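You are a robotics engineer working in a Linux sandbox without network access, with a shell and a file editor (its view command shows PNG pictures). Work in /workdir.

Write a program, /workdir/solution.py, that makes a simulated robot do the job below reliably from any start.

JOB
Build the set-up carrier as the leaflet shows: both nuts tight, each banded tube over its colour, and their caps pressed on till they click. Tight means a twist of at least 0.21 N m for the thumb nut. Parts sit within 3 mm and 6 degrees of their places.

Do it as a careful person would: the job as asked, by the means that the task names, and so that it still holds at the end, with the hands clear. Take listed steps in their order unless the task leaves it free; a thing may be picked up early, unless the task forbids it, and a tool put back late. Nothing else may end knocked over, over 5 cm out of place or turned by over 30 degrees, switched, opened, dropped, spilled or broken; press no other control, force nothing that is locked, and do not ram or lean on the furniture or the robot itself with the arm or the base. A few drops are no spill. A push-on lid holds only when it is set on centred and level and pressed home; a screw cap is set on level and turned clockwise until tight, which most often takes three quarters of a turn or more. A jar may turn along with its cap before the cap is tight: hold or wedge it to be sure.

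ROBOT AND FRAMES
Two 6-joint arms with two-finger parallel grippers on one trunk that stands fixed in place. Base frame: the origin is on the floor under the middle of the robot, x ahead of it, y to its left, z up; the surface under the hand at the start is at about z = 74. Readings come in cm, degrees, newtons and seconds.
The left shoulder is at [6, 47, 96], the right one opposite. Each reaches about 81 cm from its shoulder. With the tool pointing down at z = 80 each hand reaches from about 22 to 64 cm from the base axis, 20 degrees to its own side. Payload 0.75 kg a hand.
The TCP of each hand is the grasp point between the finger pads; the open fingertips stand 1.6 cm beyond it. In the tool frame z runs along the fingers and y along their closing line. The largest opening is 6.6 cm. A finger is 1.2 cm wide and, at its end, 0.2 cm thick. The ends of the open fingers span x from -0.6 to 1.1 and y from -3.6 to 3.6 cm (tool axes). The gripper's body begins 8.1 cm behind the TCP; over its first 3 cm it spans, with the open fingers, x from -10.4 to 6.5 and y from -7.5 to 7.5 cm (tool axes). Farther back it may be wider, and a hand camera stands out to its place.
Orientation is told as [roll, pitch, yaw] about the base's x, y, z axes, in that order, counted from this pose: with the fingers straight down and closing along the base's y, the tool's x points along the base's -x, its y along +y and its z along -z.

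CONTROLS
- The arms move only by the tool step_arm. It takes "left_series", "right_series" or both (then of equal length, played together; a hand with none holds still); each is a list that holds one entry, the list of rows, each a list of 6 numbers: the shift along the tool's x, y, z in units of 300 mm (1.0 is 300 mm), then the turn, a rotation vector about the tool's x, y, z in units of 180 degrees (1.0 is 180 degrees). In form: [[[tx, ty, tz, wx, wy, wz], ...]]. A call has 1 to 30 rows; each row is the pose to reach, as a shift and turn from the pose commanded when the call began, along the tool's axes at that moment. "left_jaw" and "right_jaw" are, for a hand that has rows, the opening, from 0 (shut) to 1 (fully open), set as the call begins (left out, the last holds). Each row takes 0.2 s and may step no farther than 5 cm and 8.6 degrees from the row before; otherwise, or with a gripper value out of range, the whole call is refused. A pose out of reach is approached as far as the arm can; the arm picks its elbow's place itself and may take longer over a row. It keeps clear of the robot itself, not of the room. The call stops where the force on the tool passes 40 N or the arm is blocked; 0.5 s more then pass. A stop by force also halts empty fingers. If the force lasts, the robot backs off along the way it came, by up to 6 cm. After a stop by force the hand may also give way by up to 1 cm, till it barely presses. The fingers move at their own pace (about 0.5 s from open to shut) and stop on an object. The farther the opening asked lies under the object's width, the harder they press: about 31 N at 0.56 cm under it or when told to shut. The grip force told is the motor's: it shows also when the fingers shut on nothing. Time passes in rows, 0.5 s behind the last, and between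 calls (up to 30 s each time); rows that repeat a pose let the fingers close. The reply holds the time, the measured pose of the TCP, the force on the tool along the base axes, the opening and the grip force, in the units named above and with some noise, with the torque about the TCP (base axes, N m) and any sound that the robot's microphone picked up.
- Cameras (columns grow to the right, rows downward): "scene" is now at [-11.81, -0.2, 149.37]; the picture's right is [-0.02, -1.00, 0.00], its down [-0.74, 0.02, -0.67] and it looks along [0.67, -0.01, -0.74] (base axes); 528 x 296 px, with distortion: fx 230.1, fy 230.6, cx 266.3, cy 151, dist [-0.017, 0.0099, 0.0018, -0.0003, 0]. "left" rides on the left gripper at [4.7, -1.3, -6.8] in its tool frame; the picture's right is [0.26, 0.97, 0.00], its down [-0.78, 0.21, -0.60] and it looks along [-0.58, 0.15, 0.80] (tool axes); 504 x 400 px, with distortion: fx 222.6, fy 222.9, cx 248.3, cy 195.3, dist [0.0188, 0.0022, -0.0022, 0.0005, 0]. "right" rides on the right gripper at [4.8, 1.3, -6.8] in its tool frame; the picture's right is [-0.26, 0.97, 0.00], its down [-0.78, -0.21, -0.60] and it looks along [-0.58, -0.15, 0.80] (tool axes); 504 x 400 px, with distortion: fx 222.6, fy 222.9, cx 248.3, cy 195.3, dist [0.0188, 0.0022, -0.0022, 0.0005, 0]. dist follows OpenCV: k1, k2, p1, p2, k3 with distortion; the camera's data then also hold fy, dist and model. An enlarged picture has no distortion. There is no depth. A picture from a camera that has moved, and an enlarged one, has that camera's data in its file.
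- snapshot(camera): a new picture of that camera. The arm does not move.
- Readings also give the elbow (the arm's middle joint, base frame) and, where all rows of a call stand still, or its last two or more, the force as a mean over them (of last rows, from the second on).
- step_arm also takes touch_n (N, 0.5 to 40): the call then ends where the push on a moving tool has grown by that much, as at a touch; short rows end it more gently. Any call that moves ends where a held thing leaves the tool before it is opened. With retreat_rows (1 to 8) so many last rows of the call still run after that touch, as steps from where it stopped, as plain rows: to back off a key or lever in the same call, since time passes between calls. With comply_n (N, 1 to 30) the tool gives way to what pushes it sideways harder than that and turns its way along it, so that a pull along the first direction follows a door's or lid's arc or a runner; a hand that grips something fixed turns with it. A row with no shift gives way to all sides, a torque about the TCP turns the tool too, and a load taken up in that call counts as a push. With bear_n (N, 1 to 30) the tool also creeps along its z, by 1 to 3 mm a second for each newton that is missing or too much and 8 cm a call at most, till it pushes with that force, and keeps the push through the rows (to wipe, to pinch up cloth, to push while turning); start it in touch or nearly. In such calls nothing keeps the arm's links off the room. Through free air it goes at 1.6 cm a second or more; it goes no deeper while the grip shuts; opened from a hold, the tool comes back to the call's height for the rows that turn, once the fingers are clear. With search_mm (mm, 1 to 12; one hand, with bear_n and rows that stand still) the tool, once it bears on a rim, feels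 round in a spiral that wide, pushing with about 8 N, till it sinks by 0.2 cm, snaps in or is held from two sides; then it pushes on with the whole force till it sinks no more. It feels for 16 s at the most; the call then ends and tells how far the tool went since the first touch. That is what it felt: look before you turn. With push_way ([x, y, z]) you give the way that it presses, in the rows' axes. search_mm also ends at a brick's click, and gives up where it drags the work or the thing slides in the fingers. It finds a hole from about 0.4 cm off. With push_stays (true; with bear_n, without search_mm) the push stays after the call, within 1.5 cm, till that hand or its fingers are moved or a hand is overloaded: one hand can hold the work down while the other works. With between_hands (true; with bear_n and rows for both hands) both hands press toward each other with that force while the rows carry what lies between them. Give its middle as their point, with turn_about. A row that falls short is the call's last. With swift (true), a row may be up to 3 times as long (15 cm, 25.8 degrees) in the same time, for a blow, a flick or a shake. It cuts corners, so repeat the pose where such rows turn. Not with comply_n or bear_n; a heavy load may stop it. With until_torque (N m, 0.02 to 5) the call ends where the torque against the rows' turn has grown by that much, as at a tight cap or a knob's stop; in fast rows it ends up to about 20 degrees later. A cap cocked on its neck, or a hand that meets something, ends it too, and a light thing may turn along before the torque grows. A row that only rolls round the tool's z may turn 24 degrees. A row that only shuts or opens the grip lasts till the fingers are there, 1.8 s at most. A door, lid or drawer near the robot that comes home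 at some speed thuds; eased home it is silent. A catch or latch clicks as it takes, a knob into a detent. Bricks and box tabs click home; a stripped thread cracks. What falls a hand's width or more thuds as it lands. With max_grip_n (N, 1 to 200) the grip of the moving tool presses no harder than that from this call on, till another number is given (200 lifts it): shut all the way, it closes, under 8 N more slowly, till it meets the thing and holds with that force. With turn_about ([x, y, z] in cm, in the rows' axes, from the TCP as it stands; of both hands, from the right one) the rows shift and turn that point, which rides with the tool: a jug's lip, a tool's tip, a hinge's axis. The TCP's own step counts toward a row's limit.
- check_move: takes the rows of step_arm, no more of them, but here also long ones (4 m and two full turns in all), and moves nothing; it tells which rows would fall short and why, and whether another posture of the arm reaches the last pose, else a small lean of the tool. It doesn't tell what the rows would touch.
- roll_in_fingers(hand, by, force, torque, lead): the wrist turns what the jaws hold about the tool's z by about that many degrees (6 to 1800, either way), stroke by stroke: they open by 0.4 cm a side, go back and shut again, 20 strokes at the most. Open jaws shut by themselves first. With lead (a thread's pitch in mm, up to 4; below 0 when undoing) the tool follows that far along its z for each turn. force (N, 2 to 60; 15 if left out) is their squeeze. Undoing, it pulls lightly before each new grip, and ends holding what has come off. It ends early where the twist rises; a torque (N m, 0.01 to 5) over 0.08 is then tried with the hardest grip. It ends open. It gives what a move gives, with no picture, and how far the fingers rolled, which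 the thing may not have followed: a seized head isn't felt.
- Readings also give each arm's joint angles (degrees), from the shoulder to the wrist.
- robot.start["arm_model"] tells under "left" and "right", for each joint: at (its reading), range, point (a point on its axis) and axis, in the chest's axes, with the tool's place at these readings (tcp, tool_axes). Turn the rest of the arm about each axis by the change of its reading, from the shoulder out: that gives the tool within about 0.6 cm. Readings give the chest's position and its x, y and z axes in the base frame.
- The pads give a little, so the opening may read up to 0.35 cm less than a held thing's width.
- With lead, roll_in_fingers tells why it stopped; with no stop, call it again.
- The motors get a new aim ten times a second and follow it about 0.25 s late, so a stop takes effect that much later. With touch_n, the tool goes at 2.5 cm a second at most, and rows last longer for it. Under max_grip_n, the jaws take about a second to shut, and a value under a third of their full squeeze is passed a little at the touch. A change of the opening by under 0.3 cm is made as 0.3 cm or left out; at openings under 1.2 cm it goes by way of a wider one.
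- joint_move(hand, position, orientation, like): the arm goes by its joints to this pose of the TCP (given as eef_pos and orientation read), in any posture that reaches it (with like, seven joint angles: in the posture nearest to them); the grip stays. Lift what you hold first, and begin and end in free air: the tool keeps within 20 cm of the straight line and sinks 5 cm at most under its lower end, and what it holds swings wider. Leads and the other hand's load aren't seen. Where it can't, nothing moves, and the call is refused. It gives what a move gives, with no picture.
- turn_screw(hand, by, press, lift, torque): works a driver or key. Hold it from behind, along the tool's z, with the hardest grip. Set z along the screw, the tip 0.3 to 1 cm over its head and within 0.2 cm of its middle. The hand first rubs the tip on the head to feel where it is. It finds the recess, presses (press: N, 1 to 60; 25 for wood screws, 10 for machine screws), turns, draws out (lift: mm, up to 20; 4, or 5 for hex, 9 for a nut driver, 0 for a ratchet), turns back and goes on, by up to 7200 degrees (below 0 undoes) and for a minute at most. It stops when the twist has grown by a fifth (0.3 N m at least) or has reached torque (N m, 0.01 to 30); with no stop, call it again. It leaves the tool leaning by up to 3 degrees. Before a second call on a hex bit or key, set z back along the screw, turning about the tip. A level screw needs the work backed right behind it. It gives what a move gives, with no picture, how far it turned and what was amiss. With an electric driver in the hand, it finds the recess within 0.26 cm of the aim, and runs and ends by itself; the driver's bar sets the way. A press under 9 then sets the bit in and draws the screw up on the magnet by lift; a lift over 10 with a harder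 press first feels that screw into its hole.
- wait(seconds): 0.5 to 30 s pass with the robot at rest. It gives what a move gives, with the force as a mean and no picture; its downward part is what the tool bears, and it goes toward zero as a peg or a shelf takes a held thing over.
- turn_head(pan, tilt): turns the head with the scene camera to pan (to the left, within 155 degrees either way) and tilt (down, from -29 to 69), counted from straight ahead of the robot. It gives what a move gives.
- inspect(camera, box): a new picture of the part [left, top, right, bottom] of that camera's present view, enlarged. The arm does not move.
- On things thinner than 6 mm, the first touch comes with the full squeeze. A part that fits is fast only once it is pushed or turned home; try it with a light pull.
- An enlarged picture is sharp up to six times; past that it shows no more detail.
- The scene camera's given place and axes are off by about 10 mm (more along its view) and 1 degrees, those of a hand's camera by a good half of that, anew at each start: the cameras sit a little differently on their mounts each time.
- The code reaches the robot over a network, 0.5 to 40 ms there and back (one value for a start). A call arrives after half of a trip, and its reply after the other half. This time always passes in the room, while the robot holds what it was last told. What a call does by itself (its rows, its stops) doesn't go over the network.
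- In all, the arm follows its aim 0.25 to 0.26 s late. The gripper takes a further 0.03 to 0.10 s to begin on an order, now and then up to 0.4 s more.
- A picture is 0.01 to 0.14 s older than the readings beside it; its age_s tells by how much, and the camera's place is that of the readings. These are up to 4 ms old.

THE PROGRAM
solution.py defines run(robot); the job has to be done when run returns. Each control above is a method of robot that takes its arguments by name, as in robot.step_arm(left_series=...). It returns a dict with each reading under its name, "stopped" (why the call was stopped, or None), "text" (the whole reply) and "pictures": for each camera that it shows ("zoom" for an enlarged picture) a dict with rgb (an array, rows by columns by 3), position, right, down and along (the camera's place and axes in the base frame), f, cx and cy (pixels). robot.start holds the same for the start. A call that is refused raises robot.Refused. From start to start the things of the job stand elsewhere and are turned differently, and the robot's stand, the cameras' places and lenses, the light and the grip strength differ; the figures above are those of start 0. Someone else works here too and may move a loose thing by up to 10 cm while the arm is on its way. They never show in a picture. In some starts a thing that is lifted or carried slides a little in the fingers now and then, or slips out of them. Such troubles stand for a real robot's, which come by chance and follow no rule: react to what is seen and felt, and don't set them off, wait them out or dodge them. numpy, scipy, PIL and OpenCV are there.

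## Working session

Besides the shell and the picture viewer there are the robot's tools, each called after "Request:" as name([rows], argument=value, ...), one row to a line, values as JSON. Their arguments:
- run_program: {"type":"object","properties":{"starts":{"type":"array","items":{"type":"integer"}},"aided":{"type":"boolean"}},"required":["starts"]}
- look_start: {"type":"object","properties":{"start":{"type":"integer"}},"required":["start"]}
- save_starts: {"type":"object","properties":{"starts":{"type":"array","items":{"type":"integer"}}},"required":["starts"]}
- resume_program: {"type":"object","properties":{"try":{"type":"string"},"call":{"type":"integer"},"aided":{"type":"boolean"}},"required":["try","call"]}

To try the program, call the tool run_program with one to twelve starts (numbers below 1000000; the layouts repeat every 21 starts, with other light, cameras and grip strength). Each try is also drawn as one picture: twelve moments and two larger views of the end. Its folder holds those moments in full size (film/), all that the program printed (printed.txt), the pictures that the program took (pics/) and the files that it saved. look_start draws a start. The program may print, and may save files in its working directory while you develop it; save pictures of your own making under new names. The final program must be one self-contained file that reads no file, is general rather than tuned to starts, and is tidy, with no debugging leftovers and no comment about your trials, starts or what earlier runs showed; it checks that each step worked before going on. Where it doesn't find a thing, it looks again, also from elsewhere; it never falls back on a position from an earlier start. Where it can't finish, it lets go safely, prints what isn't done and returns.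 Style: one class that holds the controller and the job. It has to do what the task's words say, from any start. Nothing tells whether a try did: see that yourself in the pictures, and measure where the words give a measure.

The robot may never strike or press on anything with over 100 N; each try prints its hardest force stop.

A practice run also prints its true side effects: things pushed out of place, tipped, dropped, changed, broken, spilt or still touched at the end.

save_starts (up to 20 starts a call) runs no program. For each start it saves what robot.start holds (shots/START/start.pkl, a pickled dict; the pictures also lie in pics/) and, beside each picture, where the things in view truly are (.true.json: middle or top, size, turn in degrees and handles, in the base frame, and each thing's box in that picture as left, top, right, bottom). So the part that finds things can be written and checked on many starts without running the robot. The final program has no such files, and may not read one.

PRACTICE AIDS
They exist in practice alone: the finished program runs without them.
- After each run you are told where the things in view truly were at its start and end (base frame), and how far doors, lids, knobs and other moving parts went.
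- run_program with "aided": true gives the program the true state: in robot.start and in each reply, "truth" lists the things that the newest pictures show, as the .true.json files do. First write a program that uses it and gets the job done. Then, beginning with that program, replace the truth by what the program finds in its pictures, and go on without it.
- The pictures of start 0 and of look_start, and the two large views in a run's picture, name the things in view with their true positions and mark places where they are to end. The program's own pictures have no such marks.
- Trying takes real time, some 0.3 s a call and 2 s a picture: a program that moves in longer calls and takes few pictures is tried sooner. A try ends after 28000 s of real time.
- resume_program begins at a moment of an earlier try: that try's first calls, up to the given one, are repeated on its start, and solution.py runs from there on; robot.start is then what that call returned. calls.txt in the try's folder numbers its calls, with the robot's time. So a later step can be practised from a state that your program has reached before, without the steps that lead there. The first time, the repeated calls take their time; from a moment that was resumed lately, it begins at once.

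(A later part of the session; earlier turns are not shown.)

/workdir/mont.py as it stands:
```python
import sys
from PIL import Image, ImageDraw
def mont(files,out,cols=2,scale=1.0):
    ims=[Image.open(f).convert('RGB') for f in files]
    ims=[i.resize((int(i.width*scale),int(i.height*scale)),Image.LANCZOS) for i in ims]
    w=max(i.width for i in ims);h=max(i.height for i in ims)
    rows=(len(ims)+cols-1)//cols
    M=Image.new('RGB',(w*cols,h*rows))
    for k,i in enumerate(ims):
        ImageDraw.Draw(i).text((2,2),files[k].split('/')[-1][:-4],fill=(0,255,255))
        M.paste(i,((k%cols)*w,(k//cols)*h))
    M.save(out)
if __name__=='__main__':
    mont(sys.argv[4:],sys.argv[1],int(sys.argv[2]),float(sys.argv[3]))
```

Request:
run_program(starts=[5044,5047,5048,5049,5052,5054,5055,5057,5059,5045,5046,5053])

```text
start 5044: the program ran to its end; ended at 1303 s after 776 calls; force stops 0; side effects: none; picture: runs/028_start5044/film.png
truly, at the start (base frame, cm): short yellow cup middle [67.7, 30.6, 77.2], turned -95.0 degrees; short yellow cup middle [60.0, 30.0, 77.6], turned -90.0 degrees; short yellow cup middle [64.5, -5.1, 77.6], turned -76.0 degrees; short yellow cup middle [45.1, 32.7, 77.6], turned 103.0 degrees; keeper plate middle [40.5, -1.0, 76.6], turned -90.0 degrees; blue-banded master tube middle [52.5, -24.5, 80.4], turned -90.0 degrees; white-banded master tube middle [60.5, -24.5, 80.4], turned -90.0 degrees; green-banded master tube middle [52.5, -31.5, 80.4], turned -90.0 degrees; orange-banded master tube middle [60.5, -31.5, 80.4], turned -90.0 degrees; thumb nut middle [35.0, 28.3, 75.7], turned 61.0 degrees; thumb nut middle [52.2, 24.0, 75.7], turned 51.0 degrees; small red cap middle [33.1, 1.6, 75.6], turned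 29.0 degrees; small red cap middle [31.8, -36.8, 75.2], turned -65.0 degrees; small red cap middle [31.8, -6.0, 75.3], turned -120.0 degrees; small red cap middle [65.2, -14.1, 75.6], turned -84.0 degrees; black hose plug middle [60.6, -63.1, 74.7], turned -90.0 degrees
truly, at the end (base frame, cm): short yellow cup middle [54.1, -4.0, 79.4], turned -126.0 degrees; short yellow cup middle [54.0, 2.2, 79.4], turned -110.0 degrees; short yellow cup middle [54.1, -10.3, 79.4], turned -89.0 degrees; short yellow cup middle [54.0, 8.3, 79.4], turned 84.0 degrees; keeper plate middle [54.0, -1.0, 77.8], turned -90.0 degrees; blue-banded master tube middle [53.9, 8.3, 83.0], turned -36.0 degrees; white-banded master tube middle [54.0, 2.2, 83.0], turned -65.0 degrees; green-banded master tube middle [54.1, -4.0, 83.0], turned -65.0 degrees; orange-banded master tube middle [54.0, -10.3, 83.0], turned -68.0 degrees; thumb nut middle [54.0, 14.5, 78.9], turned 34.0 degrees; thumb nut middle [54.0, -16.5, 78.9], turned -12.0 degrees; small red cap middle [53.9, 8.3, 88.2], turned 49.0 degrees; small red cap middle [54.1, -4.0, 88.2], turned 108.0 degrees; small red cap middle [54.0, -10.3, 88.2], turned 95.0 degrees; small red cap middle [54.0, 2.2, 88.2], turned -85.0 degrees; brown mailer right front ear middle [45.3, 69.0, 74.1], turned to -0.0 degrees (shut 90.0, open 0.0)
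truly, parts that move: brown mailer right front ear turns from 90 (shut) to 0 (open) degrees: -0 at the start, -0 to -0 on the way, -0 at the end
The carrier is built.

start 5047: the program ran to its end; ended at 1255 s after 804 calls; force stops 0; side effects: none; picture: runs/028_start5047/film.png
truly, at the start (base frame, cm): short yellow cup middle [26.3, 23.5, 77.4], turned -38.0 degrees; short yellow cup middle [58.2, 10.3, 77.6], turned -56.0 degrees; short yellow cup middle [53.8, 23.4, 77.6], turned 94.0 degrees; short yellow cup middle [46.0, 30.0, 77.6], turned -90.0 degrees; keeper plate middle [35.5, -1.0, 76.6], turned -90.0 degrees; blue-banded master tube middle [47.5, -24.5, 80.4], turned -90.0 degrees; white-banded master tube middle [55.5, -24.5, 80.4], turned -90.0 degrees; green-banded master tube middle [47.5, -31.5, 80.4], turned -90.0 degrees; orange-banded master tube middle [55.5, -31.5, 80.4], turned -90.0 degrees; thumb nut middle [56.4, 29.8, 75.7], turned 36.0 degrees; thumb nut middle [42.3, 20.7, 75.7], turned 10.0 degrees; small red cap middle [42.1, -12.6, 75.6], turned -24.0 degrees; small red cap middle [46.8, -36.5, 75.4], turned -114.0 degrees; small red cap middle [56.2, -2.8, 75.6], turned -13.0 degrees; small red cap middle [38.6, -34.4, 75.6], turned 71.0 degrees; green bead box middle [61.0, 47.5, 75.1], turned -90.0 degrees
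truly, at the end (base frame, cm): short yellow cup middle [49.0, 8.3, 79.4], turned 72.0 degrees; short yellow cup middle [49.0, -10.3, 79.4], turned -60.0 degrees; short yellow cup middle [49.0, -4.1, 79.4], turned 70.0 degrees; short yellow cup middle [49.0, 2.1, 79.4], turned -111.0 degrees; keeper plate middle [49.0, -0.9, 77.8], turned -90.0 degrees; blue-banded master tube middle [49.0, 8.3, 83.0], turned -35.0 degrees; white-banded master tube middle [49.0, 2.2, 83.0], turned -65.0 degrees; green-banded master tube middle [49.1, -4.0, 83.0], turned -65.0 degrees; orange-banded master tube middle [49.0, -10.3, 83.0], turned -67.0 degrees; thumb nut middle [49.0, -16.5, 78.9], turned -59.0 degrees; thumb nut middle [49.0, 14.5, 78.9], turned -18.0 degrees; small red cap middle [49.0, 8.3, 88.2], turned 13.0 degrees; small red cap middle [49.0, -10.3, 88.2], turned -157.0 degrees; small red cap middle [49.0, 2.2, 88.2], turned -21.0 degrees; small red cap middle [49.1, -4.0, 88.2], turned 113.0 degrees; brown mailer right front ear middle [40.3, 69.0, 74.1], turned to -0.0 degrees (shut 90.0, open 0.0)
truly, parts that move: brown mailer right front ear turns from 90 (shut) to 0 (open) degrees: -0 at the start, -0 to -0 on the way, -0 at the end
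The carrier is built.

start 5048: the program ran to its end; ended at 1180 s after 723 calls; force stops 0; side effects: none; picture: runs/028_start5048/film.png
truly, at the start (base frame, cm): short yellow cup middle [40.8, 16.5, 77.6], turned 94.0 degrees; short yellow cup middle [49.2, 24.8, 77.6], turned -112.0 degrees; short yellow cup middle [57.8, 0.1, 77.6], turned 78.0 degrees; short yellow cup middle [32.9, 20.6, 77.6], turned -174.0 degrees; keeper plate middle [35.5, -6.0, 76.6], turned -90.0 degrees; blue-banded master tube middle [47.5, -29.5, 80.4], turned -90.0 degrees; white-banded master tube middle [55.5, -29.5, 80.4], turned -90.0 degrees; green-banded master tube middle [47.5, -36.5, 80.4], turned -90.0 degrees; orange-banded master tube middle [55.5, -36.5, 80.4], turned -90.0 degrees; thumb nut middle [28.3, 7.0, 75.7], turned -178.0 degrees; thumb nut middle [33.5, 28.0, 75.7], turned -46.0 degrees; small red cap middle [28.0, -19.5, 75.6], turned 70.0 degrees; small red cap middle [40.3, -43.0, 74.7], turned 93.0 degrees; small red cap middle [29.2, -4.2, 75.6], turned -162.0 degrees; carrier kit board middle [44.0, -6.0, 75.5], turned -90.0 degrees; set-up carrier middle [49.0, -6.0, 77.4], turned -90.0 degrees
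truly, at the end (base frame, cm): short yellow cup middle [48.9, -3.0, 79.4], turned 85.0 degrees; short yellow cup middle [48.9, -9.2, 79.4], turned -106.0 degrees; short yellow cup middle [49.0, -15.4, 79.4], turned 86.0 degrees; short yellow cup middle [49.0, 3.3, 79.4], turned -176.0 degrees; keeper plate middle [48.9, -6.1, 77.8], turned -90.0 degrees; blue-banded master tube middle [49.0, 3.2, 83.0], turned -66.0 degrees; white-banded master tube middle [48.9, -3.0, 83.0], turned -63.0 degrees; green-banded master tube middle [49.0, -9.2, 83.0], turned -62.0 degrees; orange-banded master tube middle [49.0, -15.4, 83.0], turned -66.0 degrees; thumb nut middle [48.9, -21.5, 78.9], turned 116.0 degrees; thumb nut middle [49.0, 9.5, 78.9], turned -89.0 degrees; small red cap middle [48.9, -3.0, 88.2], turned 33.0 degrees; small red cap middle [49.0, -9.2, 88.2], turned 67.0 degrees; small red cap middle [49.0, -15.4, 88.2], turned 177.0 degrees; small red cap middle [49.0, 3.2, 88.2], turned -146.0 degrees; brown mailer right front ear middle [40.3, 64.0, 74.1], turned to -0.0 degrees (shut 90.0, open 0.0)
truly, parts that move: brown mailer right front ear turns from 90 (shut) to 0 (open) degrees: -0 at the start, -0 to -0 on the way, -0 at the end; brown mailer right inner wall turns from 90 (shut) to 0 (open) degrees: 0 at the start, 0 to 0 on the way, 0 at the end
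The carrier is built.

start 5049: the program ran to its end; ended at 1260 s after 801 calls; force stops 0; side effects: none; picture: runs/028_start5049/film.png
truly, at the start (base frame, cm): short yellow cup middle [55.0, 17.5, 77.6], turned -90.0 degrees; short yellow cup middle [60.4, 26.2, 77.6], turned -61.0 degrees; short yellow cup middle [58.0, 9.3, 77.6], turned 88.0 degrees; short yellow cup middle [46.5, 23.0, 77.6], turned 81.0 degrees; keeper plate middle [35.5, -6.0, 76.6], turned -90.0 degrees; blue-banded master tube middle [47.5, -29.5, 80.4], turned -90.0 degrees; white-banded master tube middle [55.5, -29.5, 80.4], turned -90.0 degrees; green-banded master tube middle [47.5, -36.5, 80.4], turned -90.0 degrees; orange-banded master tube middle [55.5, -36.5, 80.4], turned -90.0 degrees; thumb nut middle [28.0, 18.2, 75.7], turned 28.0 degrees; thumb nut middle [35.9, 15.0, 75.7], turned -23.0 degrees; small red cap middle [38.2, -30.2, 75.6], turned -103.0 degrees; small red cap middle [29.3, -24.5, 75.6], turned 86.0 degrees; small red cap middle [42.7, -39.5, 75.6], turned -149.0 degrees; carrier kit board middle [44.0, -6.0, 75.5], turned -90.0 degrees; set-up carrier middle [49.0, -6.0, 77.4], turned -90.0 degrees
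truly, at the end (base frame, cm): short yellow cup middle [49.0, -2.9, 79.4], turned -108.0 degrees; short yellow cup middle [49.0, 3.3, 79.4], turned -86.0 degrees; short yellow cup middle [49.0, -9.1, 79.4], turned 71.0 degrees; short yellow cup middle [49.0, -15.3, 79.4], turned 42.0 degrees; keeper plate middle [49.0, -6.0, 77.8], turned -90.0 degrees; blue-banded master tube middle [49.0, 3.3, 83.0], turned -66.0 degrees; white-banded master tube middle [49.0, -2.9, 83.0], turned -62.0 degrees; green-banded master tube middle [48.9, -9.1, 83.0], turned -63.0 degrees; orange-banded master tube middle [48.9, -15.3, 83.0], turned -66.0 degrees; thumb nut middle [49.0, 9.5, 78.9], turned -5.0 degrees; thumb nut middle [48.9, -21.5, 78.9], turned -97.0 degrees; small red cap middle [49.0, 3.3, 88.2], turned 128.0 degrees; small red cap middle [48.9, -15.3, 88.2], turned -95.0 degrees; small red cap middle [48.9, -9.1, 88.2], turned 85.0 degrees; small red cap middle [49.0, -2.9, 88.2], turned -119.0 degrees; brown mailer right front ear middle [40.3, 64.0, 74.1], turned to -0.0 degrees (shut 90.0, open 0.0)
truly, parts that move: brown mailer right front ear turns from 90 (shut) to 0 (open) degrees: -0 at the start, -0 to -0 on the way, -0 at the end; brown mailer right inner wall turns from 90 (shut) to 0 (open) degrees: 0 at the start, 0 to 0 on the way, 0 at the end
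The carrier is built.

start 5052: the program ran to its end; ended at 1327 s after 856 calls; force stops 0; side effects: none; picture: runs/028_start5052/film.png
truly, at the start (base frame, cm): short yellow cup middle [63.1, 17.9, 77.6], turned 33.0 degrees; short yellow cup middle [63.5, 27.8, 77.6], turned 148.0 degrees; short yellow cup middle [51.0, 22.5, 77.6], turned -90.0 degrees; short yellow cup middle [33.5, 30.1, 77.6], turned 68.0 degrees; keeper plate middle [40.5, -1.0, 76.6], turned -90.0 degrees; blue-banded master tube middle [52.5, -24.5, 80.4], turned -90.0 degrees; white-banded master tube middle [60.5, -24.5, 80.4], turned -90.0 degrees; green-banded master tube middle [52.5, -31.5, 80.4], turned -90.0 degrees; orange-banded master tube middle [60.5, -31.5, 80.4], turned -90.0 degrees; thumb nut middle [31.5, 18.8, 75.0], turned 13.0 degrees; thumb nut middle [52.5, 30.4, 75.7], turned -161.0 degrees; small red cap middle [33.2, -8.0, 75.6], turned -15.0 degrees; small red cap middle [45.8, -35.1, 75.6], turned 78.0 degrees; small red cap middle [46.7, -7.5, 75.6], turned 103.0 degrees; carrier kit board middle [49.0, -1.0, 75.5], turned -90.0 degrees; set-up carrier middle [54.0, -1.0, 77.4], turned -90.0 degrees
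truly, at the end (base frame, cm): short yellow cup middle [54.0, 2.1, 79.4], turned 18.0 degrees; short yellow cup middle [54.0, -4.1, 79.4], turned 119.0 degrees; short yellow cup middle [54.0, 8.3, 79.4], turned -101.0 degrees; short yellow cup middle [54.0, -10.3, 79.4], turned 40.0 degrees; keeper plate middle [54.0, -0.9, 77.8], turned -90.0 degrees; blue-banded master tube middle [54.0, 8.3, 83.0], turned -39.0 degrees; white-banded master tube middle [54.1, 2.1, 83.0], turned -64.0 degrees; green-banded master tube middle [54.0, -4.1, 83.0], turned -61.0 degrees; orange-banded master tube middle [54.1, -10.3, 83.0], turned -66.0 degrees; thumb nut middle [54.0, -16.5, 78.9], turned -99.0 degrees; thumb nut middle [54.0, 14.5, 78.9], turned 153.0 degrees; small red cap middle [54.0, 8.3, 88.2], turned 8.0 degrees; small red cap middle [54.1, -10.3, 88.2], turned 116.0 degrees; small red cap middle [54.1, 2.1, 88.2], turned 99.0 degrees; small red cap middle [54.0, -4.1, 88.2], turned 101.0 degrees; brown mailer right front ear middle [45.3, 69.0, 74.1], turned to -0.0 degrees (shut 90.0, open 0.0)
truly, parts that move: brown mailer right front ear turns from 90 (shut) to 0 (open) degrees: -0 at the start, -0 to -0 on the way, -0 at the end; brown mailer right inner wall turns from 90 (shut) to 0 (open) degrees: 0 at the start, 0 to 0 on the way, 0 at the end
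The carrier is built.

start 5054: the program ran to its end; ended at 1282 s after 792 calls; force stops 0; side effects: none; picture: runs/028_start5054/film.png
truly, at the start (base frame, cm): short yellow cup middle [59.2, -7.4, 77.6], turned -23.0 degrees; short yellow cup middle [27.7, 7.9, 77.6], turned -25.0 degrees; short yellow cup middle [46.0, 17.5, 77.6], turned -90.0 degrees; short yellow cup middle [37.1, 26.6, 77.6], turned 165.0 degrees; keeper plate middle [35.5, -6.0, 76.6], turned -90.0 degrees; blue-banded master tube middle [47.5, -29.5, 80.4], turned -90.0 degrees; white-banded master tube middle [55.5, -29.5, 80.4], turned -90.0 degrees; green-banded master tube middle [47.5, -36.5, 80.4], turned -90.0 degrees; orange-banded master tube middle [55.5, -36.5, 80.4], turned -90.0 degrees; thumb nut middle [33.7, 15.2, 75.7], turned 149.0 degrees; thumb nut middle [26.1, 25.2, 75.4], turned -113.0 degrees; small red cap middle [56.8, -25.5, 75.6], turned 5.0 degrees; small red cap middle [29.0, -25.0, 75.6], turned 74.0 degrees; small red cap middle [46.6, -41.8, 75.3], turned 54.0 degrees; small red cap middle [41.5, -38.6, 75.6], turned 47.0 degrees; carrier kit board middle [44.0, -6.0, 75.5], turned -90.0 degrees
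truly, at the end (base frame, cm): short yellow cup middle [49.0, -9.2, 79.4], turned 2.0 degrees; short yellow cup middle [49.0, -15.4, 79.4], turned -58.0 degrees; short yellow cup middle [49.0, -3.0, 79.4], turned -103.0 degrees; short yellow cup middle [49.0, 3.2, 79.4], turned 152.0 degrees; keeper plate middle [48.9, -6.1, 77.8], turned -90.0 degrees; blue-banded master tube middle [49.0, 3.3, 83.0], turned -63.0 degrees; white-banded master tube middle [48.9, -3.0, 83.0], turned -60.0 degrees; green-banded master tube middle [49.0, -9.1, 83.0], turned -63.0 degrees; orange-banded master tube middle [49.0, -15.4, 83.0], turned -65.0 degrees; thumb nut middle [48.9, -21.5, 78.9], turned 72.0 degrees; thumb nut middle [49.0, 9.5, 78.9], turned -11.0 degrees; small red cap middle [49.0, -9.1, 88.2], turned -5.0 degrees; small red cap middle [48.9, -3.0, 88.2], turned 31.0 degrees; small red cap middle [49.0, -15.4, 88.2], turned 13.0 degrees; small red cap middle [49.0, 3.3, 88.2], turned 115.0 degrees; brown mailer right front ear middle [40.3, 64.0, 74.1], turned to -0.0 degrees (shut 90.0, open 0.0)
truly, parts that move: brown mailer right front ear turns from 90 (shut) to 0 (open) degrees: -0 at the start, -0 to -0 on the way, -0 at the end; brown mailer right inner wall turns from 90 (shut) to 0 (open) degrees: 0 at the start, 0 to 0 on the way, 0 at the end
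The carrier is built.

start 5055: the program ran to its end; ended at 1224 s after 726 calls; force stops 0; side effects: none; picture: runs/028_start5055/film.png
truly, at the start (base frame, cm): short yellow cup middle [58.1, 8.2, 77.6], turned 56.0 degrees; short yellow cup middle [57.7, 36.0, 77.6], turned 30.0 degrees; short yellow cup middle [43.3, 38.0, 77.6], turned -160.0 degrees; short yellow cup middle [38.7, 27.5, 77.6], turned -4.0 degrees; keeper plate middle [35.5, 4.0, 76.6], turned -90.0 degrees; blue-banded master tube middle [47.5, -19.5, 80.4], turned -90.0 degrees; white-banded master tube middle [55.5, -19.5, 80.4], turned -90.0 degrees; green-banded master tube middle [47.5, -26.5, 80.4], turned -90.0 degrees; orange-banded master tube middle [55.5, -26.5, 80.4], turned -90.0 degrees; thumb nut middle [41.9, -2.2, 75.7], turned -1.0 degrees; thumb nut middle [30.7, 35.4, 75.7], turned -180.0 degrees; small red cap middle [26.9, 12.8, 75.3], turned -103.0 degrees; small red cap middle [29.9, -25.4, 75.6], turned 57.0 degrees; small red cap middle [49.5, -32.8, 74.7], turned -46.0 degrees; small red cap middle [26.6, -18.5, 75.2], turned -124.0 degrees; set-up carrier middle [49.0, 4.0, 77.4], turned -90.0 degrees
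truly, at the end (base frame, cm): short yellow cup middle [49.0, -5.3, 79.4], turned 42.0 degrees; short yellow cup middle [49.0, 7.1, 79.4], turned -1.0 degrees; short yellow cup middle [49.0, 0.9, 79.4], turned 167.0 degrees; short yellow cup middle [49.1, 13.3, 79.4], turned -12.0 degrees; keeper plate middle [49.1, 3.9, 77.8], turned -90.0 degrees; blue-banded master tube middle [49.1, 13.3, 83.0], turned -24.0 degrees; white-banded master tube middle [49.0, 7.1, 83.0], turned -68.0 degrees; green-banded master tube middle [49.1, 1.0, 83.0], turned -68.0 degrees; orange-banded master tube middle [49.0, -5.3, 83.0], turned -68.0 degrees; thumb nut middle [49.0, -11.5, 78.9], turned -40.0 degrees; thumb nut middle [49.0, 19.5, 78.9], turned 139.0 degrees; small red cap middle [49.0, -5.3, 88.2], turned 9.0 degrees; small red cap middle [49.1, 13.3, 88.2], turned 103.0 degrees; small red cap middle [49.0, 7.1, 88.2], turned -73.0 degrees; small red cap middle [49.1, 1.0, 88.2], turned 99.0 degrees; brown mailer right inner wall middle [49.0, 66.1, 74.1], turned to 0.0 degrees (shut 90.0, open 0.0)
truly, parts that move: brown mailer right inner wall turns from 90 (shut) to 0 (open) degrees: 0 at the start, 0 to 0 on the way, 0 at the end
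The carrier is built.

start 5057: the program ran to its end; ended at 1264 s after 781 calls; force stops 0; side effects: none; picture: runs/028_start5057/film.png
truly, at the start (base frame, cm): short yellow cup middle [62.3, 20.3, 77.6], turned 89.0 degrees; short yellow cup middle [33.3, 30.5, 77.6], turned 137.0 degrees; short yellow cup middle [30.6, 20.7, 77.3], turned -94.0 degrees; short yellow cup middle [49.2, 28.3, 77.6], turned 167.0 degrees; keeper plate middle [40.5, -1.0, 76.6], turned -90.0 degrees; blue-banded master tube middle [52.5, -24.5, 80.4], turned -90.0 degrees; white-banded master tube middle [60.5, -24.5, 80.4], turned -90.0 degrees; green-banded master tube middle [52.5, -31.5, 80.4], turned -90.0 degrees; orange-banded master tube middle [60.5, -31.5, 80.4], turned -90.0 degrees; thumb nut middle [33.9, 14.8, 75.7], turned 84.0 degrees; thumb nut middle [31.4, 0.3, 75.1], turned -157.0 degrees; small red cap middle [61.7, -6.2, 75.6], turned -63.0 degrees; small red cap middle [35.2, -26.6, 75.6], turned -2.0 degrees; small red cap middle [46.8, -36.6, 75.3], turned -168.0 degrees; carrier kit board middle [49.0, -1.0, 75.5], turned -90.0 degrees; set-up carrier middle [54.0, -1.0, 77.4], turned -90.0 degrees
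truly, at the end (base frame, cm): short yellow cup middle [54.0, -4.1, 79.4], turned 68.0 degrees; short yellow cup middle [53.9, 8.3, 79.4], turned 128.0 degrees; short yellow cup middle [54.0, -10.3, 79.4], turned -127.0 degrees; short yellow cup middle [54.0, 2.1, 79.4], turned 148.0 degrees; keeper plate middle [54.0, -1.0, 77.8], turned -90.0 degrees; blue-banded master tube middle [53.9, 8.3, 83.0], turned -29.0 degrees; white-banded master tube middle [54.0, 2.1, 83.0], turned -66.0 degrees; green-banded master tube middle [54.0, -4.1, 83.0], turned -63.0 degrees; orange-banded master tube middle [54.1, -10.3, 83.0], turned -68.0 degrees; thumb nut middle [54.0, 14.5, 78.9], turned 68.0 degrees; thumb nut middle [54.0, -16.5, 78.9], turned -156.0 degrees; small red cap middle [54.0, 2.1, 88.2], turned -58.0 degrees; small red cap middle [54.0, -4.1, 88.2], turned 76.0 degrees; small red cap middle [54.1, -10.3, 88.2], turned -1.0 degrees; small red cap middle [53.9, 8.3, 88.2], turned -25.0 degrees; brown mailer right front ear middle [45.3, 69.0, 74.1], turned to -0.0 degrees (shut 90.0, open 0.0)
truly, parts that move: brown mailer right front ear turns from 90 (shut) to 0 (open) degrees: -0 at the start, -0 to -0 on the way, -0 at the end; brown mailer right inner wall turns from 90 (shut) to 0 (open) degrees: 0 at the start, 0 to 0 on the way, 0 at the end
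The carrier is built.

start 5059: the program ran to its end; ended at 1321 s after 814 calls; force stops 0; side effects: none; picture: runs/028_start5059/film.png
truly, at the start (base frame, cm): short yellow cup middle [33.4, 7.7, 77.6], turned 172.0 degrees; short yellow cup middle [67.6, 32.4, 77.2], turned -62.0 degrees; short yellow cup middle [62.8, 3.3, 77.6], turned -86.0 degrees; short yellow cup middle [39.2, 22.0, 77.6], turned 95.0 degrees; keeper plate middle [40.5, -1.0, 76.6], turned -90.0 degrees; blue-banded master tube middle [52.5, -24.5, 80.4], turned -90.0 degrees; white-banded master tube middle [60.5, -24.5, 80.4], turned -90.0 degrees; green-banded master tube middle [52.5, -31.5, 80.4], turned -90.0 degrees; orange-banded master tube middle [60.5, -31.5, 80.4], turned -90.0 degrees; thumb nut middle [31.3, 27.7, 75.1], turned 86.0 degrees; thumb nut middle [34.5, 15.1, 75.7], turned -81.0 degrees; small red cap middle [34.2, -9.6, 75.6], turned -60.0 degrees; small red cap middle [31.4, -22.9, 75.2], turned 157.0 degrees; small red cap middle [38.5, -35.3, 75.6], turned -109.0 degrees; carrier kit board middle [49.0, -1.0, 75.5], turned -90.0 degrees; set-up carrier middle [54.0, -1.0, 77.4], turned -90.0 degrees
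truly, at the end (base frame, cm): short yellow cup middle [54.0, -4.1, 79.4], turned 173.0 degrees; short yellow cup middle [54.0, 8.3, 79.4], turned -83.0 degrees; short yellow cup middle [54.0, -10.3, 79.4], turned -114.0 degrees; short yellow cup middle [54.0, 2.1, 79.4], turned 104.0 degrees; keeper plate middle [54.0, -1.1, 77.8], turned -90.0 degrees; blue-banded master tube middle [54.0, 8.3, 83.0], turned -36.0 degrees; white-banded master tube middle [54.0, 2.1, 83.0], turned -65.0 degrees; green-banded master tube middle [54.0, -4.1, 83.0], turned -65.0 degrees; orange-banded master tube middle [54.0, -10.3, 83.0], turned -68.0 degrees; thumb nut middle [54.0, -16.5, 78.9], turned -38.0 degrees; thumb nut middle [54.0, 14.5, 78.9], turned -78.0 degrees; small red cap middle [54.0, 8.3, 88.2], turned -35.0 degrees; small red cap middle [54.0, -10.3, 88.2], turned 83.0 degrees; small red cap middle [54.0, -4.1, 88.2], turned 26.0 degrees; small red cap middle [54.0, 2.1, 88.2], turned -33.0 degrees; brown mailer right front ear middle [45.3, 69.0, 74.1], turned to -0.0 degrees (shut 90.0, open 0.0)
truly, parts that move: brown mailer right front ear turns from 90 (shut) to 0 (open) degrees: -0 at the start, -0 to -0 on the way, -0 at the end; brown mailer right inner wall turns from 90 (shut) to 0 (open) degrees: 0 at the start, 0 to 0 on the way, 0 at the end
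A cup has slipped out of the right hand.
The carrier is built.

start 5045: the program ran to its end; ended at 1280 s after 778 calls; force stops 0; side effects: none; picture: runs/028_start5045/film.png
truly, at the start (base frame, cm): short yellow cup middle [63.3, 19.4, 77.6], turned -177.0 degrees; short yellow cup middle [62.9, 26.6, 77.6], turned 159.0 degrees; short yellow cup middle [51.0, 22.5, 77.6], turned -90.0 degrees; short yellow cup middle [44.1, 30.9, 77.6], turned 91.0 degrees; keeper plate middle [40.5, -1.0, 76.6], turned -90.0 degrees; blue-banded master tube middle [52.5, -24.5, 80.4], turned -90.0 degrees; white-banded master tube middle [60.5, -24.5, 80.4], turned -90.0 degrees; green-banded master tube middle [52.5, -31.5, 80.4], turned -90.0 degrees; orange-banded master tube middle [60.5, -31.5, 80.4], turned -90.0 degrees; thumb nut middle [37.4, 23.9, 75.7], turned 15.0 degrees; thumb nut middle [38.5, 31.3, 75.7], turned 89.0 degrees; small red cap middle [36.0, -36.9, 75.2], turned 138.0 degrees; small red cap middle [32.0, -10.6, 75.4], turned -15.0 degrees; small red cap middle [31.7, -21.5, 75.3], turned 53.0 degrees; small red cap middle [46.3, -21.3, 75.6], turned -87.0 degrees; carrier kit board middle [49.0, -1.0, 75.5], turned -90.0 degrees
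truly, at the end (base frame, cm): short yellow cup middle [53.9, 2.1, 79.4], turned 166.0 degrees; short yellow cup middle [54.0, -4.1, 79.4], turned 131.0 degrees; short yellow cup middle [54.0, -10.3, 79.4], turned -123.0 degrees; short yellow cup middle [53.9, 8.3, 79.4], turned 74.0 degrees; keeper plate middle [53.9, -1.1, 77.8], turned -90.0 degrees; blue-banded master tube middle [54.0, 8.3, 83.0], turned -36.0 degrees; white-banded master tube middle [54.0, 2.1, 83.0], turned -66.0 degrees; green-banded master tube middle [54.0, -4.2, 83.0], turned -66.0 degrees; orange-banded master tube middle [54.0, -10.3, 83.0], turned -69.0 degrees; thumb nut middle [54.0, -16.5, 78.9], turned -56.0 degrees; thumb nut middle [54.0, 14.5, 78.9], turned 55.0 degrees; small red cap middle [54.0, 2.1, 88.2], turned -92.0 degrees; small red cap middle [54.0, -4.2, 88.2], turned -133.0 degrees; small red cap middle [54.0, -10.3, 88.2], turned 84.0 degrees; small red cap middle [54.0, 8.3, 88.2], turned -25.0 degrees; brown mailer right front ear middle [45.3, 69.0, 74.1], turned to -0.0 degrees (shut 90.0, open 0.0)
truly, parts that move: brown mailer right front ear turns from 90 (shut) to 0 (open) degrees: -0 at the start, -0 to -0 on the way, -0 at the end
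The carrier is built.

start 5046: the program ran to its end; ended at 1702 s after 1097 calls; force stops 0; side effects: none; picture: runs/028_start5046/film.png
truly, at the start (base frame, cm): short yellow cup middle [37.8, 21.6, 77.6], turned -137.0 degrees; short yellow cup middle [37.8, 38.9, 77.6], turned 69.0 degrees; short yellow cup middle [72.1, 39.2, 77.3], turned -91.0 degrees; short yellow cup middle [52.5, 32.5, 77.6], turned -74.0 degrees; keeper plate middle [45.5, 9.0, 76.6], turned -90.0 degrees; blue-banded master tube middle [57.5, -14.5, 80.4], turned -90.0 degrees; white-banded master tube middle [65.5, -14.5, 80.4], turned -90.0 degrees; green-banded master tube middle [57.5, -21.5, 80.4], turned -90.0 degrees; orange-banded master tube middle [65.5, -21.5, 80.4], turned -90.0 degrees; thumb nut middle [41.3, 31.6, 75.7], turned 144.0 degrees; thumb nut middle [55.8, 39.2, 75.7], turned -21.0 degrees; small red cap middle [39.2, 8.6, 75.6], turned 43.0 degrees; small red cap middle [38.2, -12.4, 75.6], turned 103.0 degrees; small red cap middle [46.7, -24.3, 75.6], turned 67.0 degrees; small red cap middle [40.7, -23.4, 75.6], turned -22.0 degrees; carrier kit board middle [54.0, 9.0, 75.5], turned -90.0 degrees
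truly, at the end (base frame, cm): short yellow cup middle [59.0, 12.0, 79.4], turned -131.0 degrees; short yellow cup middle [59.0, 18.2, 79.4], turned 55.0 degrees; short yellow cup middle [59.0, -0.4, 79.4], turned -125.0 degrees; short yellow cup middle [59.0, 5.8, 79.4], turned -94.0 degrees; keeper plate middle [59.1, 8.9, 77.8], turned -90.0 degrees; blue-banded master tube middle [59.0, 18.2, 83.0], turned -67.0 degrees; white-banded master tube middle [59.0, 12.0, 83.0], turned -53.0 degrees; green-banded master tube middle [59.0, 5.9, 83.0], turned -28.0 degrees; orange-banded master tube middle [59.0, -0.4, 83.0], turned -72.0 degrees; thumb nut middle [59.0, 24.4, 78.9], turned 118.0 degrees; thumb nut middle [59.0, -6.6, 78.9], turned -118.0 degrees; small red cap middle [59.0, 18.2, 88.2], turned 65.0 degrees; small red cap middle [59.0, 12.0, 88.2], turned 131.0 degrees; small red cap middle [59.0, 5.9, 88.2], turned 25.0 degrees; small red cap middle [59.0, -0.4, 88.2], turned -61.0 degrees
The carrier is built.

start 5053: the program ran to its end; ended at 1286 s after 817 calls; force stops 0; side effects: none; picture: runs/028_start5053/film.png
truly, at the start (base frame, cm): short yellow cup middle [40.2, 34.7, 77.6], turned -26.0 degrees; short yellow cup middle [63.3, 3.7, 77.6], turned 49.0 degrees; short yellow cup middle [30.8, 28.1, 77.3], turned 170.0 degrees; short yellow cup middle [53.5, 36.6, 77.6], turned -5.0 degrees; keeper plate middle [40.5, 4.0, 76.6], turned -90.0 degrees; blue-banded master tube middle [52.5, -19.5, 80.4], turned -90.0 degrees; white-banded master tube middle [60.5, -19.5, 80.4], turned -90.0 degrees; green-banded master tube middle [52.5, -26.5, 80.4], turned -90.0 degrees; orange-banded master tube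 middle [60.5, -26.5, 80.4], turned -90.0 degrees; thumb nut middle [31.4, 37.1, 75.3], turned -102.0 degrees; thumb nut middle [31.3, 8.4, 75.2], turned 66.0 degrees; small red cap middle [47.1, -8.2, 75.6], turned -32.0 degrees; small red cap middle [33.2, -32.5, 74.7], turned -84.0 degrees; small red cap middle [33.6, -20.5, 75.6], turned 167.0 degrees; small red cap middle [33.4, -4.6, 75.6], turned -53.0 degrees; carrier kit board middle [49.0, 4.0, 75.5], turned -90.0 degrees
truly, at the end (base frame, cm): short yellow cup middle [54.1, 7.1, 79.4], turned -47.0 degrees; short yellow cup middle [54.0, -5.3, 79.4], turned 39.0 degrees; short yellow cup middle [54.0, 13.3, 79.4], turned 157.0 degrees; short yellow cup middle [54.0, 0.9, 79.4], turned -37.0 degrees; keeper plate middle [54.1, 3.9, 77.8], turned -90.0 degrees; blue-banded master tube middle [54.1, 13.2, 83.0], turned -69.0 degrees; white-banded master tube middle [54.0, 7.0, 83.0], turned -38.0 degrees; green-banded master tube middle [54.0, 0.9, 83.0], turned -69.0 degrees; orange-banded master tube middle [54.0, -5.3, 83.0], turned -69.0 degrees; thumb nut middle [54.0, -11.5, 78.9], turned 169.0 degrees; thumb nut middle [54.0, 19.5, 78.9], turned -47.0 degrees; small red cap middle [54.0, 7.0, 88.2], turned -33.0 degrees; small red cap middle [54.0, -5.3, 88.2], turned -118.0 degrees; small red cap middle [54.0, 0.9, 88.2], turned 138.0 degrees; small red cap middle [54.1, 13.2, 88.2], turned -22.0 degrees; brown mailer right front ear middle [45.3, 74.0, 74.1], turned to -0.0 degrees (shut 90.0, open 0.0)
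truly, parts that move: brown mailer right front ear turns from 90 (shut) to 0 (open) degrees: -0 at the start, -0 to -0 on the way, -0 at the end; brown mailer right inner wall turns from 90 (shut) to 0 (open) degrees: 0 at the start, 0 to 0 on the way, 0 at the end
The carrier is built.
```

```bash
cd /workdir && cmp solution.py dev/final_v2.py && echo same && wc -l solution.py && python3 mont.py v/end28.png 4 0.6 $(for d in runs/028_*; do ls $d/pics/*zoom*.png | sort -V | tail -1; done) && ls -la v/end28.png
```

```text
same
1834 solution.py
-rw-r--r-- 1 agent agent 981432 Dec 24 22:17 v/end28.png
```

```bash
cd /workdir && for d in runs/028_*; do echo "== $d"; cat $d/printed.txt | tail -8; done; grep -nE "open\(|truth|pickle|imwrite|imread|\.save\(|np\.load" solution.py
```

```text
== runs/028_start5044
The carrier is built.
== runs/028_start5045
The carrier is built.
== runs/028_start5046
The carrier is built.
== runs/028_start5047
The carrier is built.
== runs/028_start5048
The carrier is built.
== runs/028_start5049
The carrier is built.
== runs/028_start5052
The carrier is built.
== runs/028_start5053
The carrier is built.
== runs/028_start5054
The carrier is built.
== runs/028_start5055
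The carrier is built.
== runs/028_start5057
The carrier is built.
== runs/028_start5059
A cup has slipped out of the right hand.
The carrier is built.
```

View /workdir/v/end28.png

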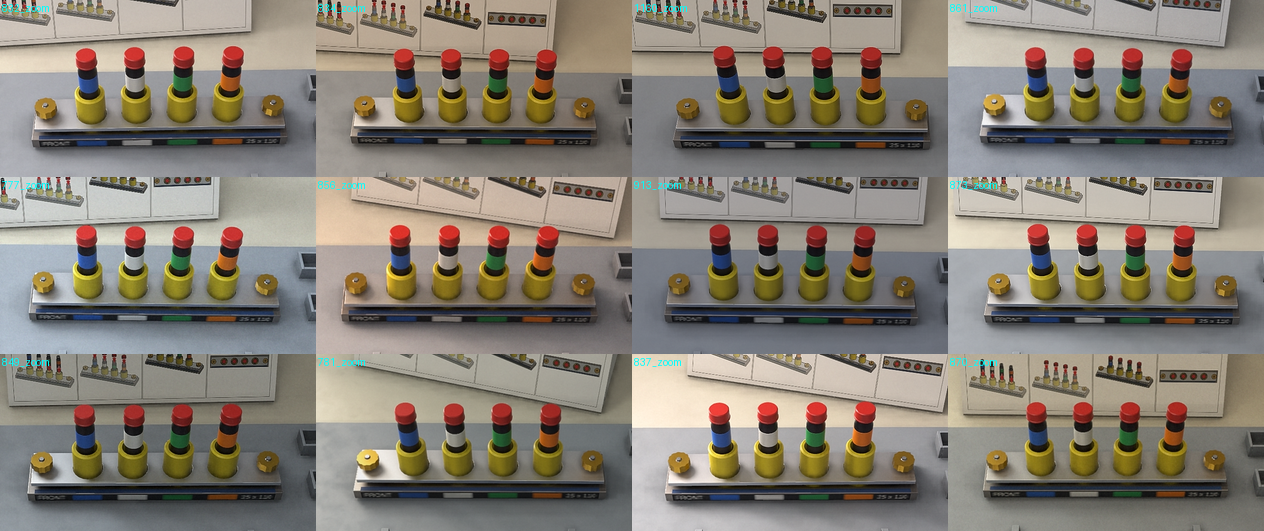

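```bash
cd /workdir && ls runs/028_start5046 && ls runs/028_start5046/film | tail -8 && wc -l runs/028_*/calls.txt && ls runs/028_start5046/pics | sort -V | tail -6; for f in runs/028_start5046/*.txt runs/028_start5046/*.json; do echo "-- $f"; [ -f $f ] && tail -n 12 $f | cut -c1-400; done
```

```text
calls.txt
film
film.png
pics
printed.txt
solution.py
04_265s.png
05_414s.png
06_577s.png
07_787s.png
08_973s.png
09_1197s.png
10_1406s.png
11_1702s.png
   776 runs/028_start5044/calls.txt
   778 runs/028_start5045/calls.txt
  1097 runs/028_start5046/calls.txt
   804 runs/028_start5047/calls.txt
   723 runs/028_start5048/calls.txt
   801 runs/028_start5049/calls.txt
   856 runs/028_start5052/calls.txt
   817 runs/028_start5053/calls.txt
   792 runs/028_start5054/calls.txt
   726 runs/028_start5055/calls.txt
   781 runs/028_start5057/calls.txt
   814 runs/028_start5059/calls.txt
  9765 total
1147_right.json
1147_right.png
1158_right.json
1158_right.png
1160_zoom.json
1160_zoom.png
-- runs/028_start5046/calls.txt
1086 1685.0 s step_arm
1087 1686.2 s step_arm
1088 1687.3 s step_arm
1089 1688.5 s step_arm
1090 1690.0 s step_arm
1091 1692.4 s step_arm
1092 1693.8 s step_arm
1093 1695.0 s step_arm
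1094 1696.0 s wait
1095 1696.0 s snapshot
1096 1701.9 s step_arm
1097 1702.0 s inspect
-- runs/028_start5046/printed.txt
The carrier is built.
-- runs/028_start5046/*.json
```

```bash
cd /workdir && python3 mont.py v/end28b.png 2 1.4 $(for d in runs/028_start5046 runs/028_start5044; do ls $d/pics/*zoom*.png | sort -V | tail -1; done) && echo ok
```

```text
ok
```

View /workdir/v/end28b.png

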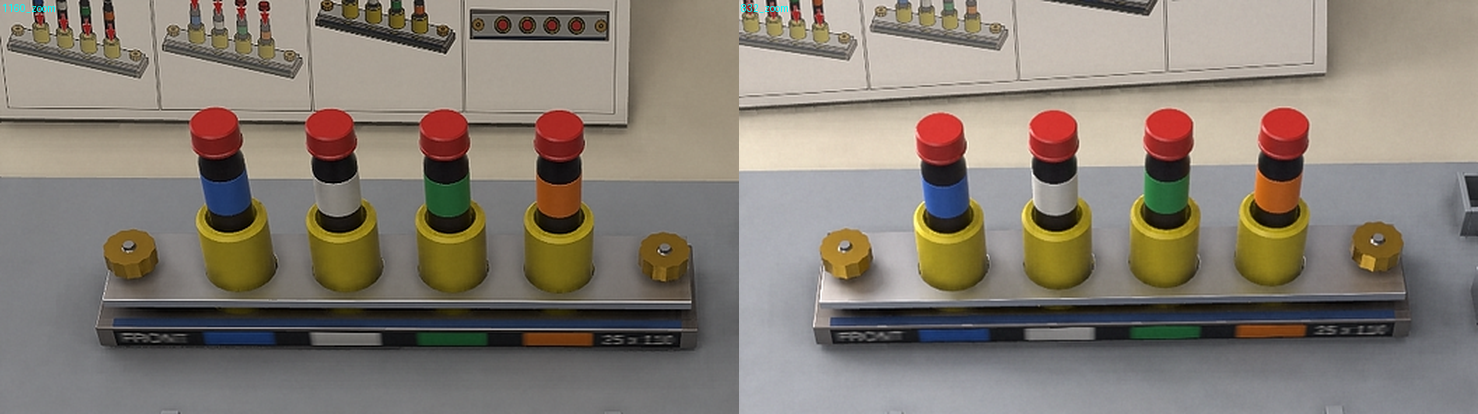

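View /workdir/runs/028_start5046/film.png

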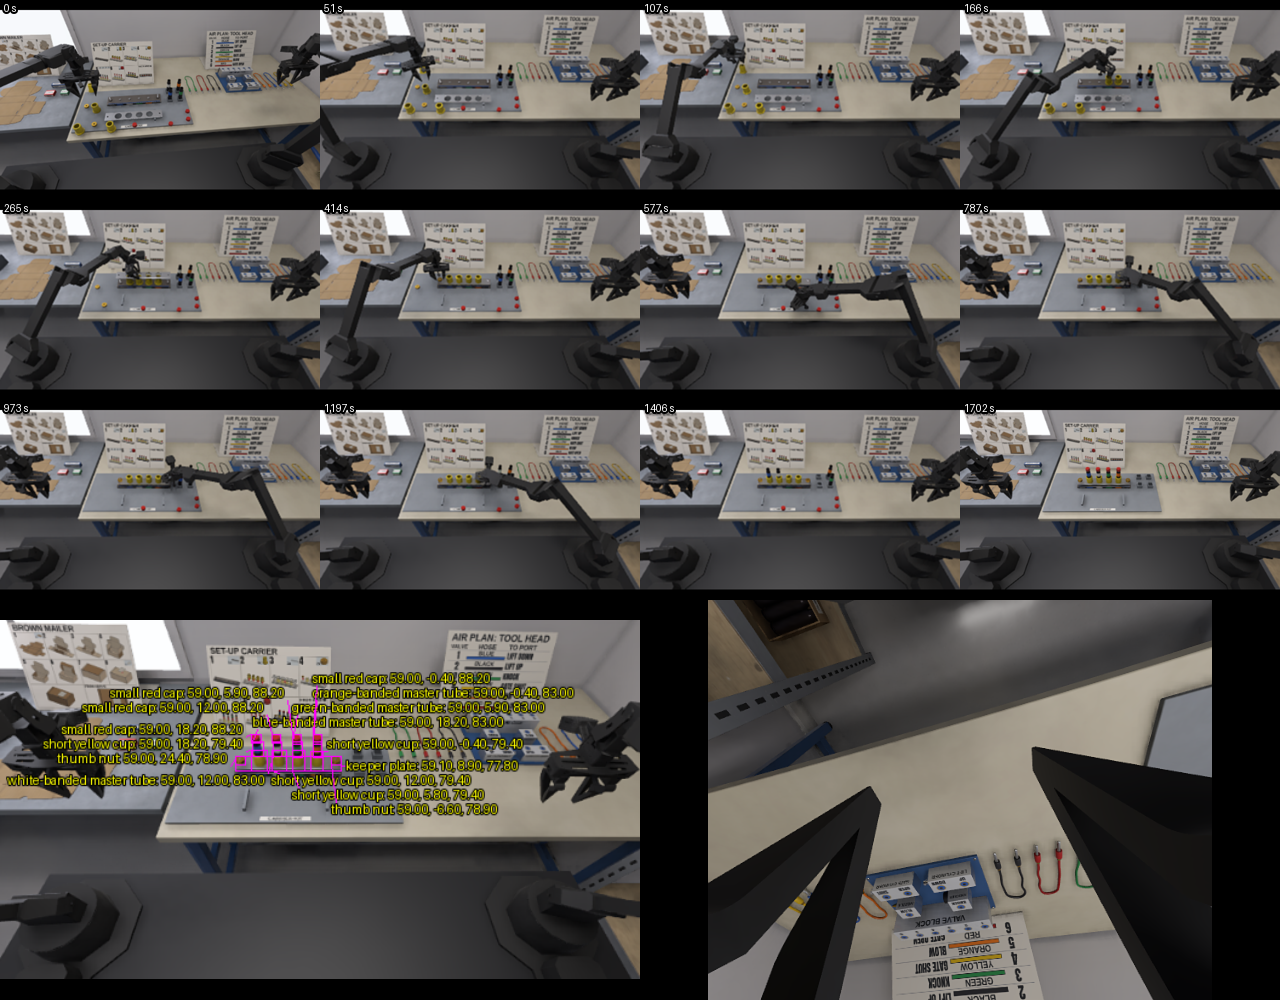

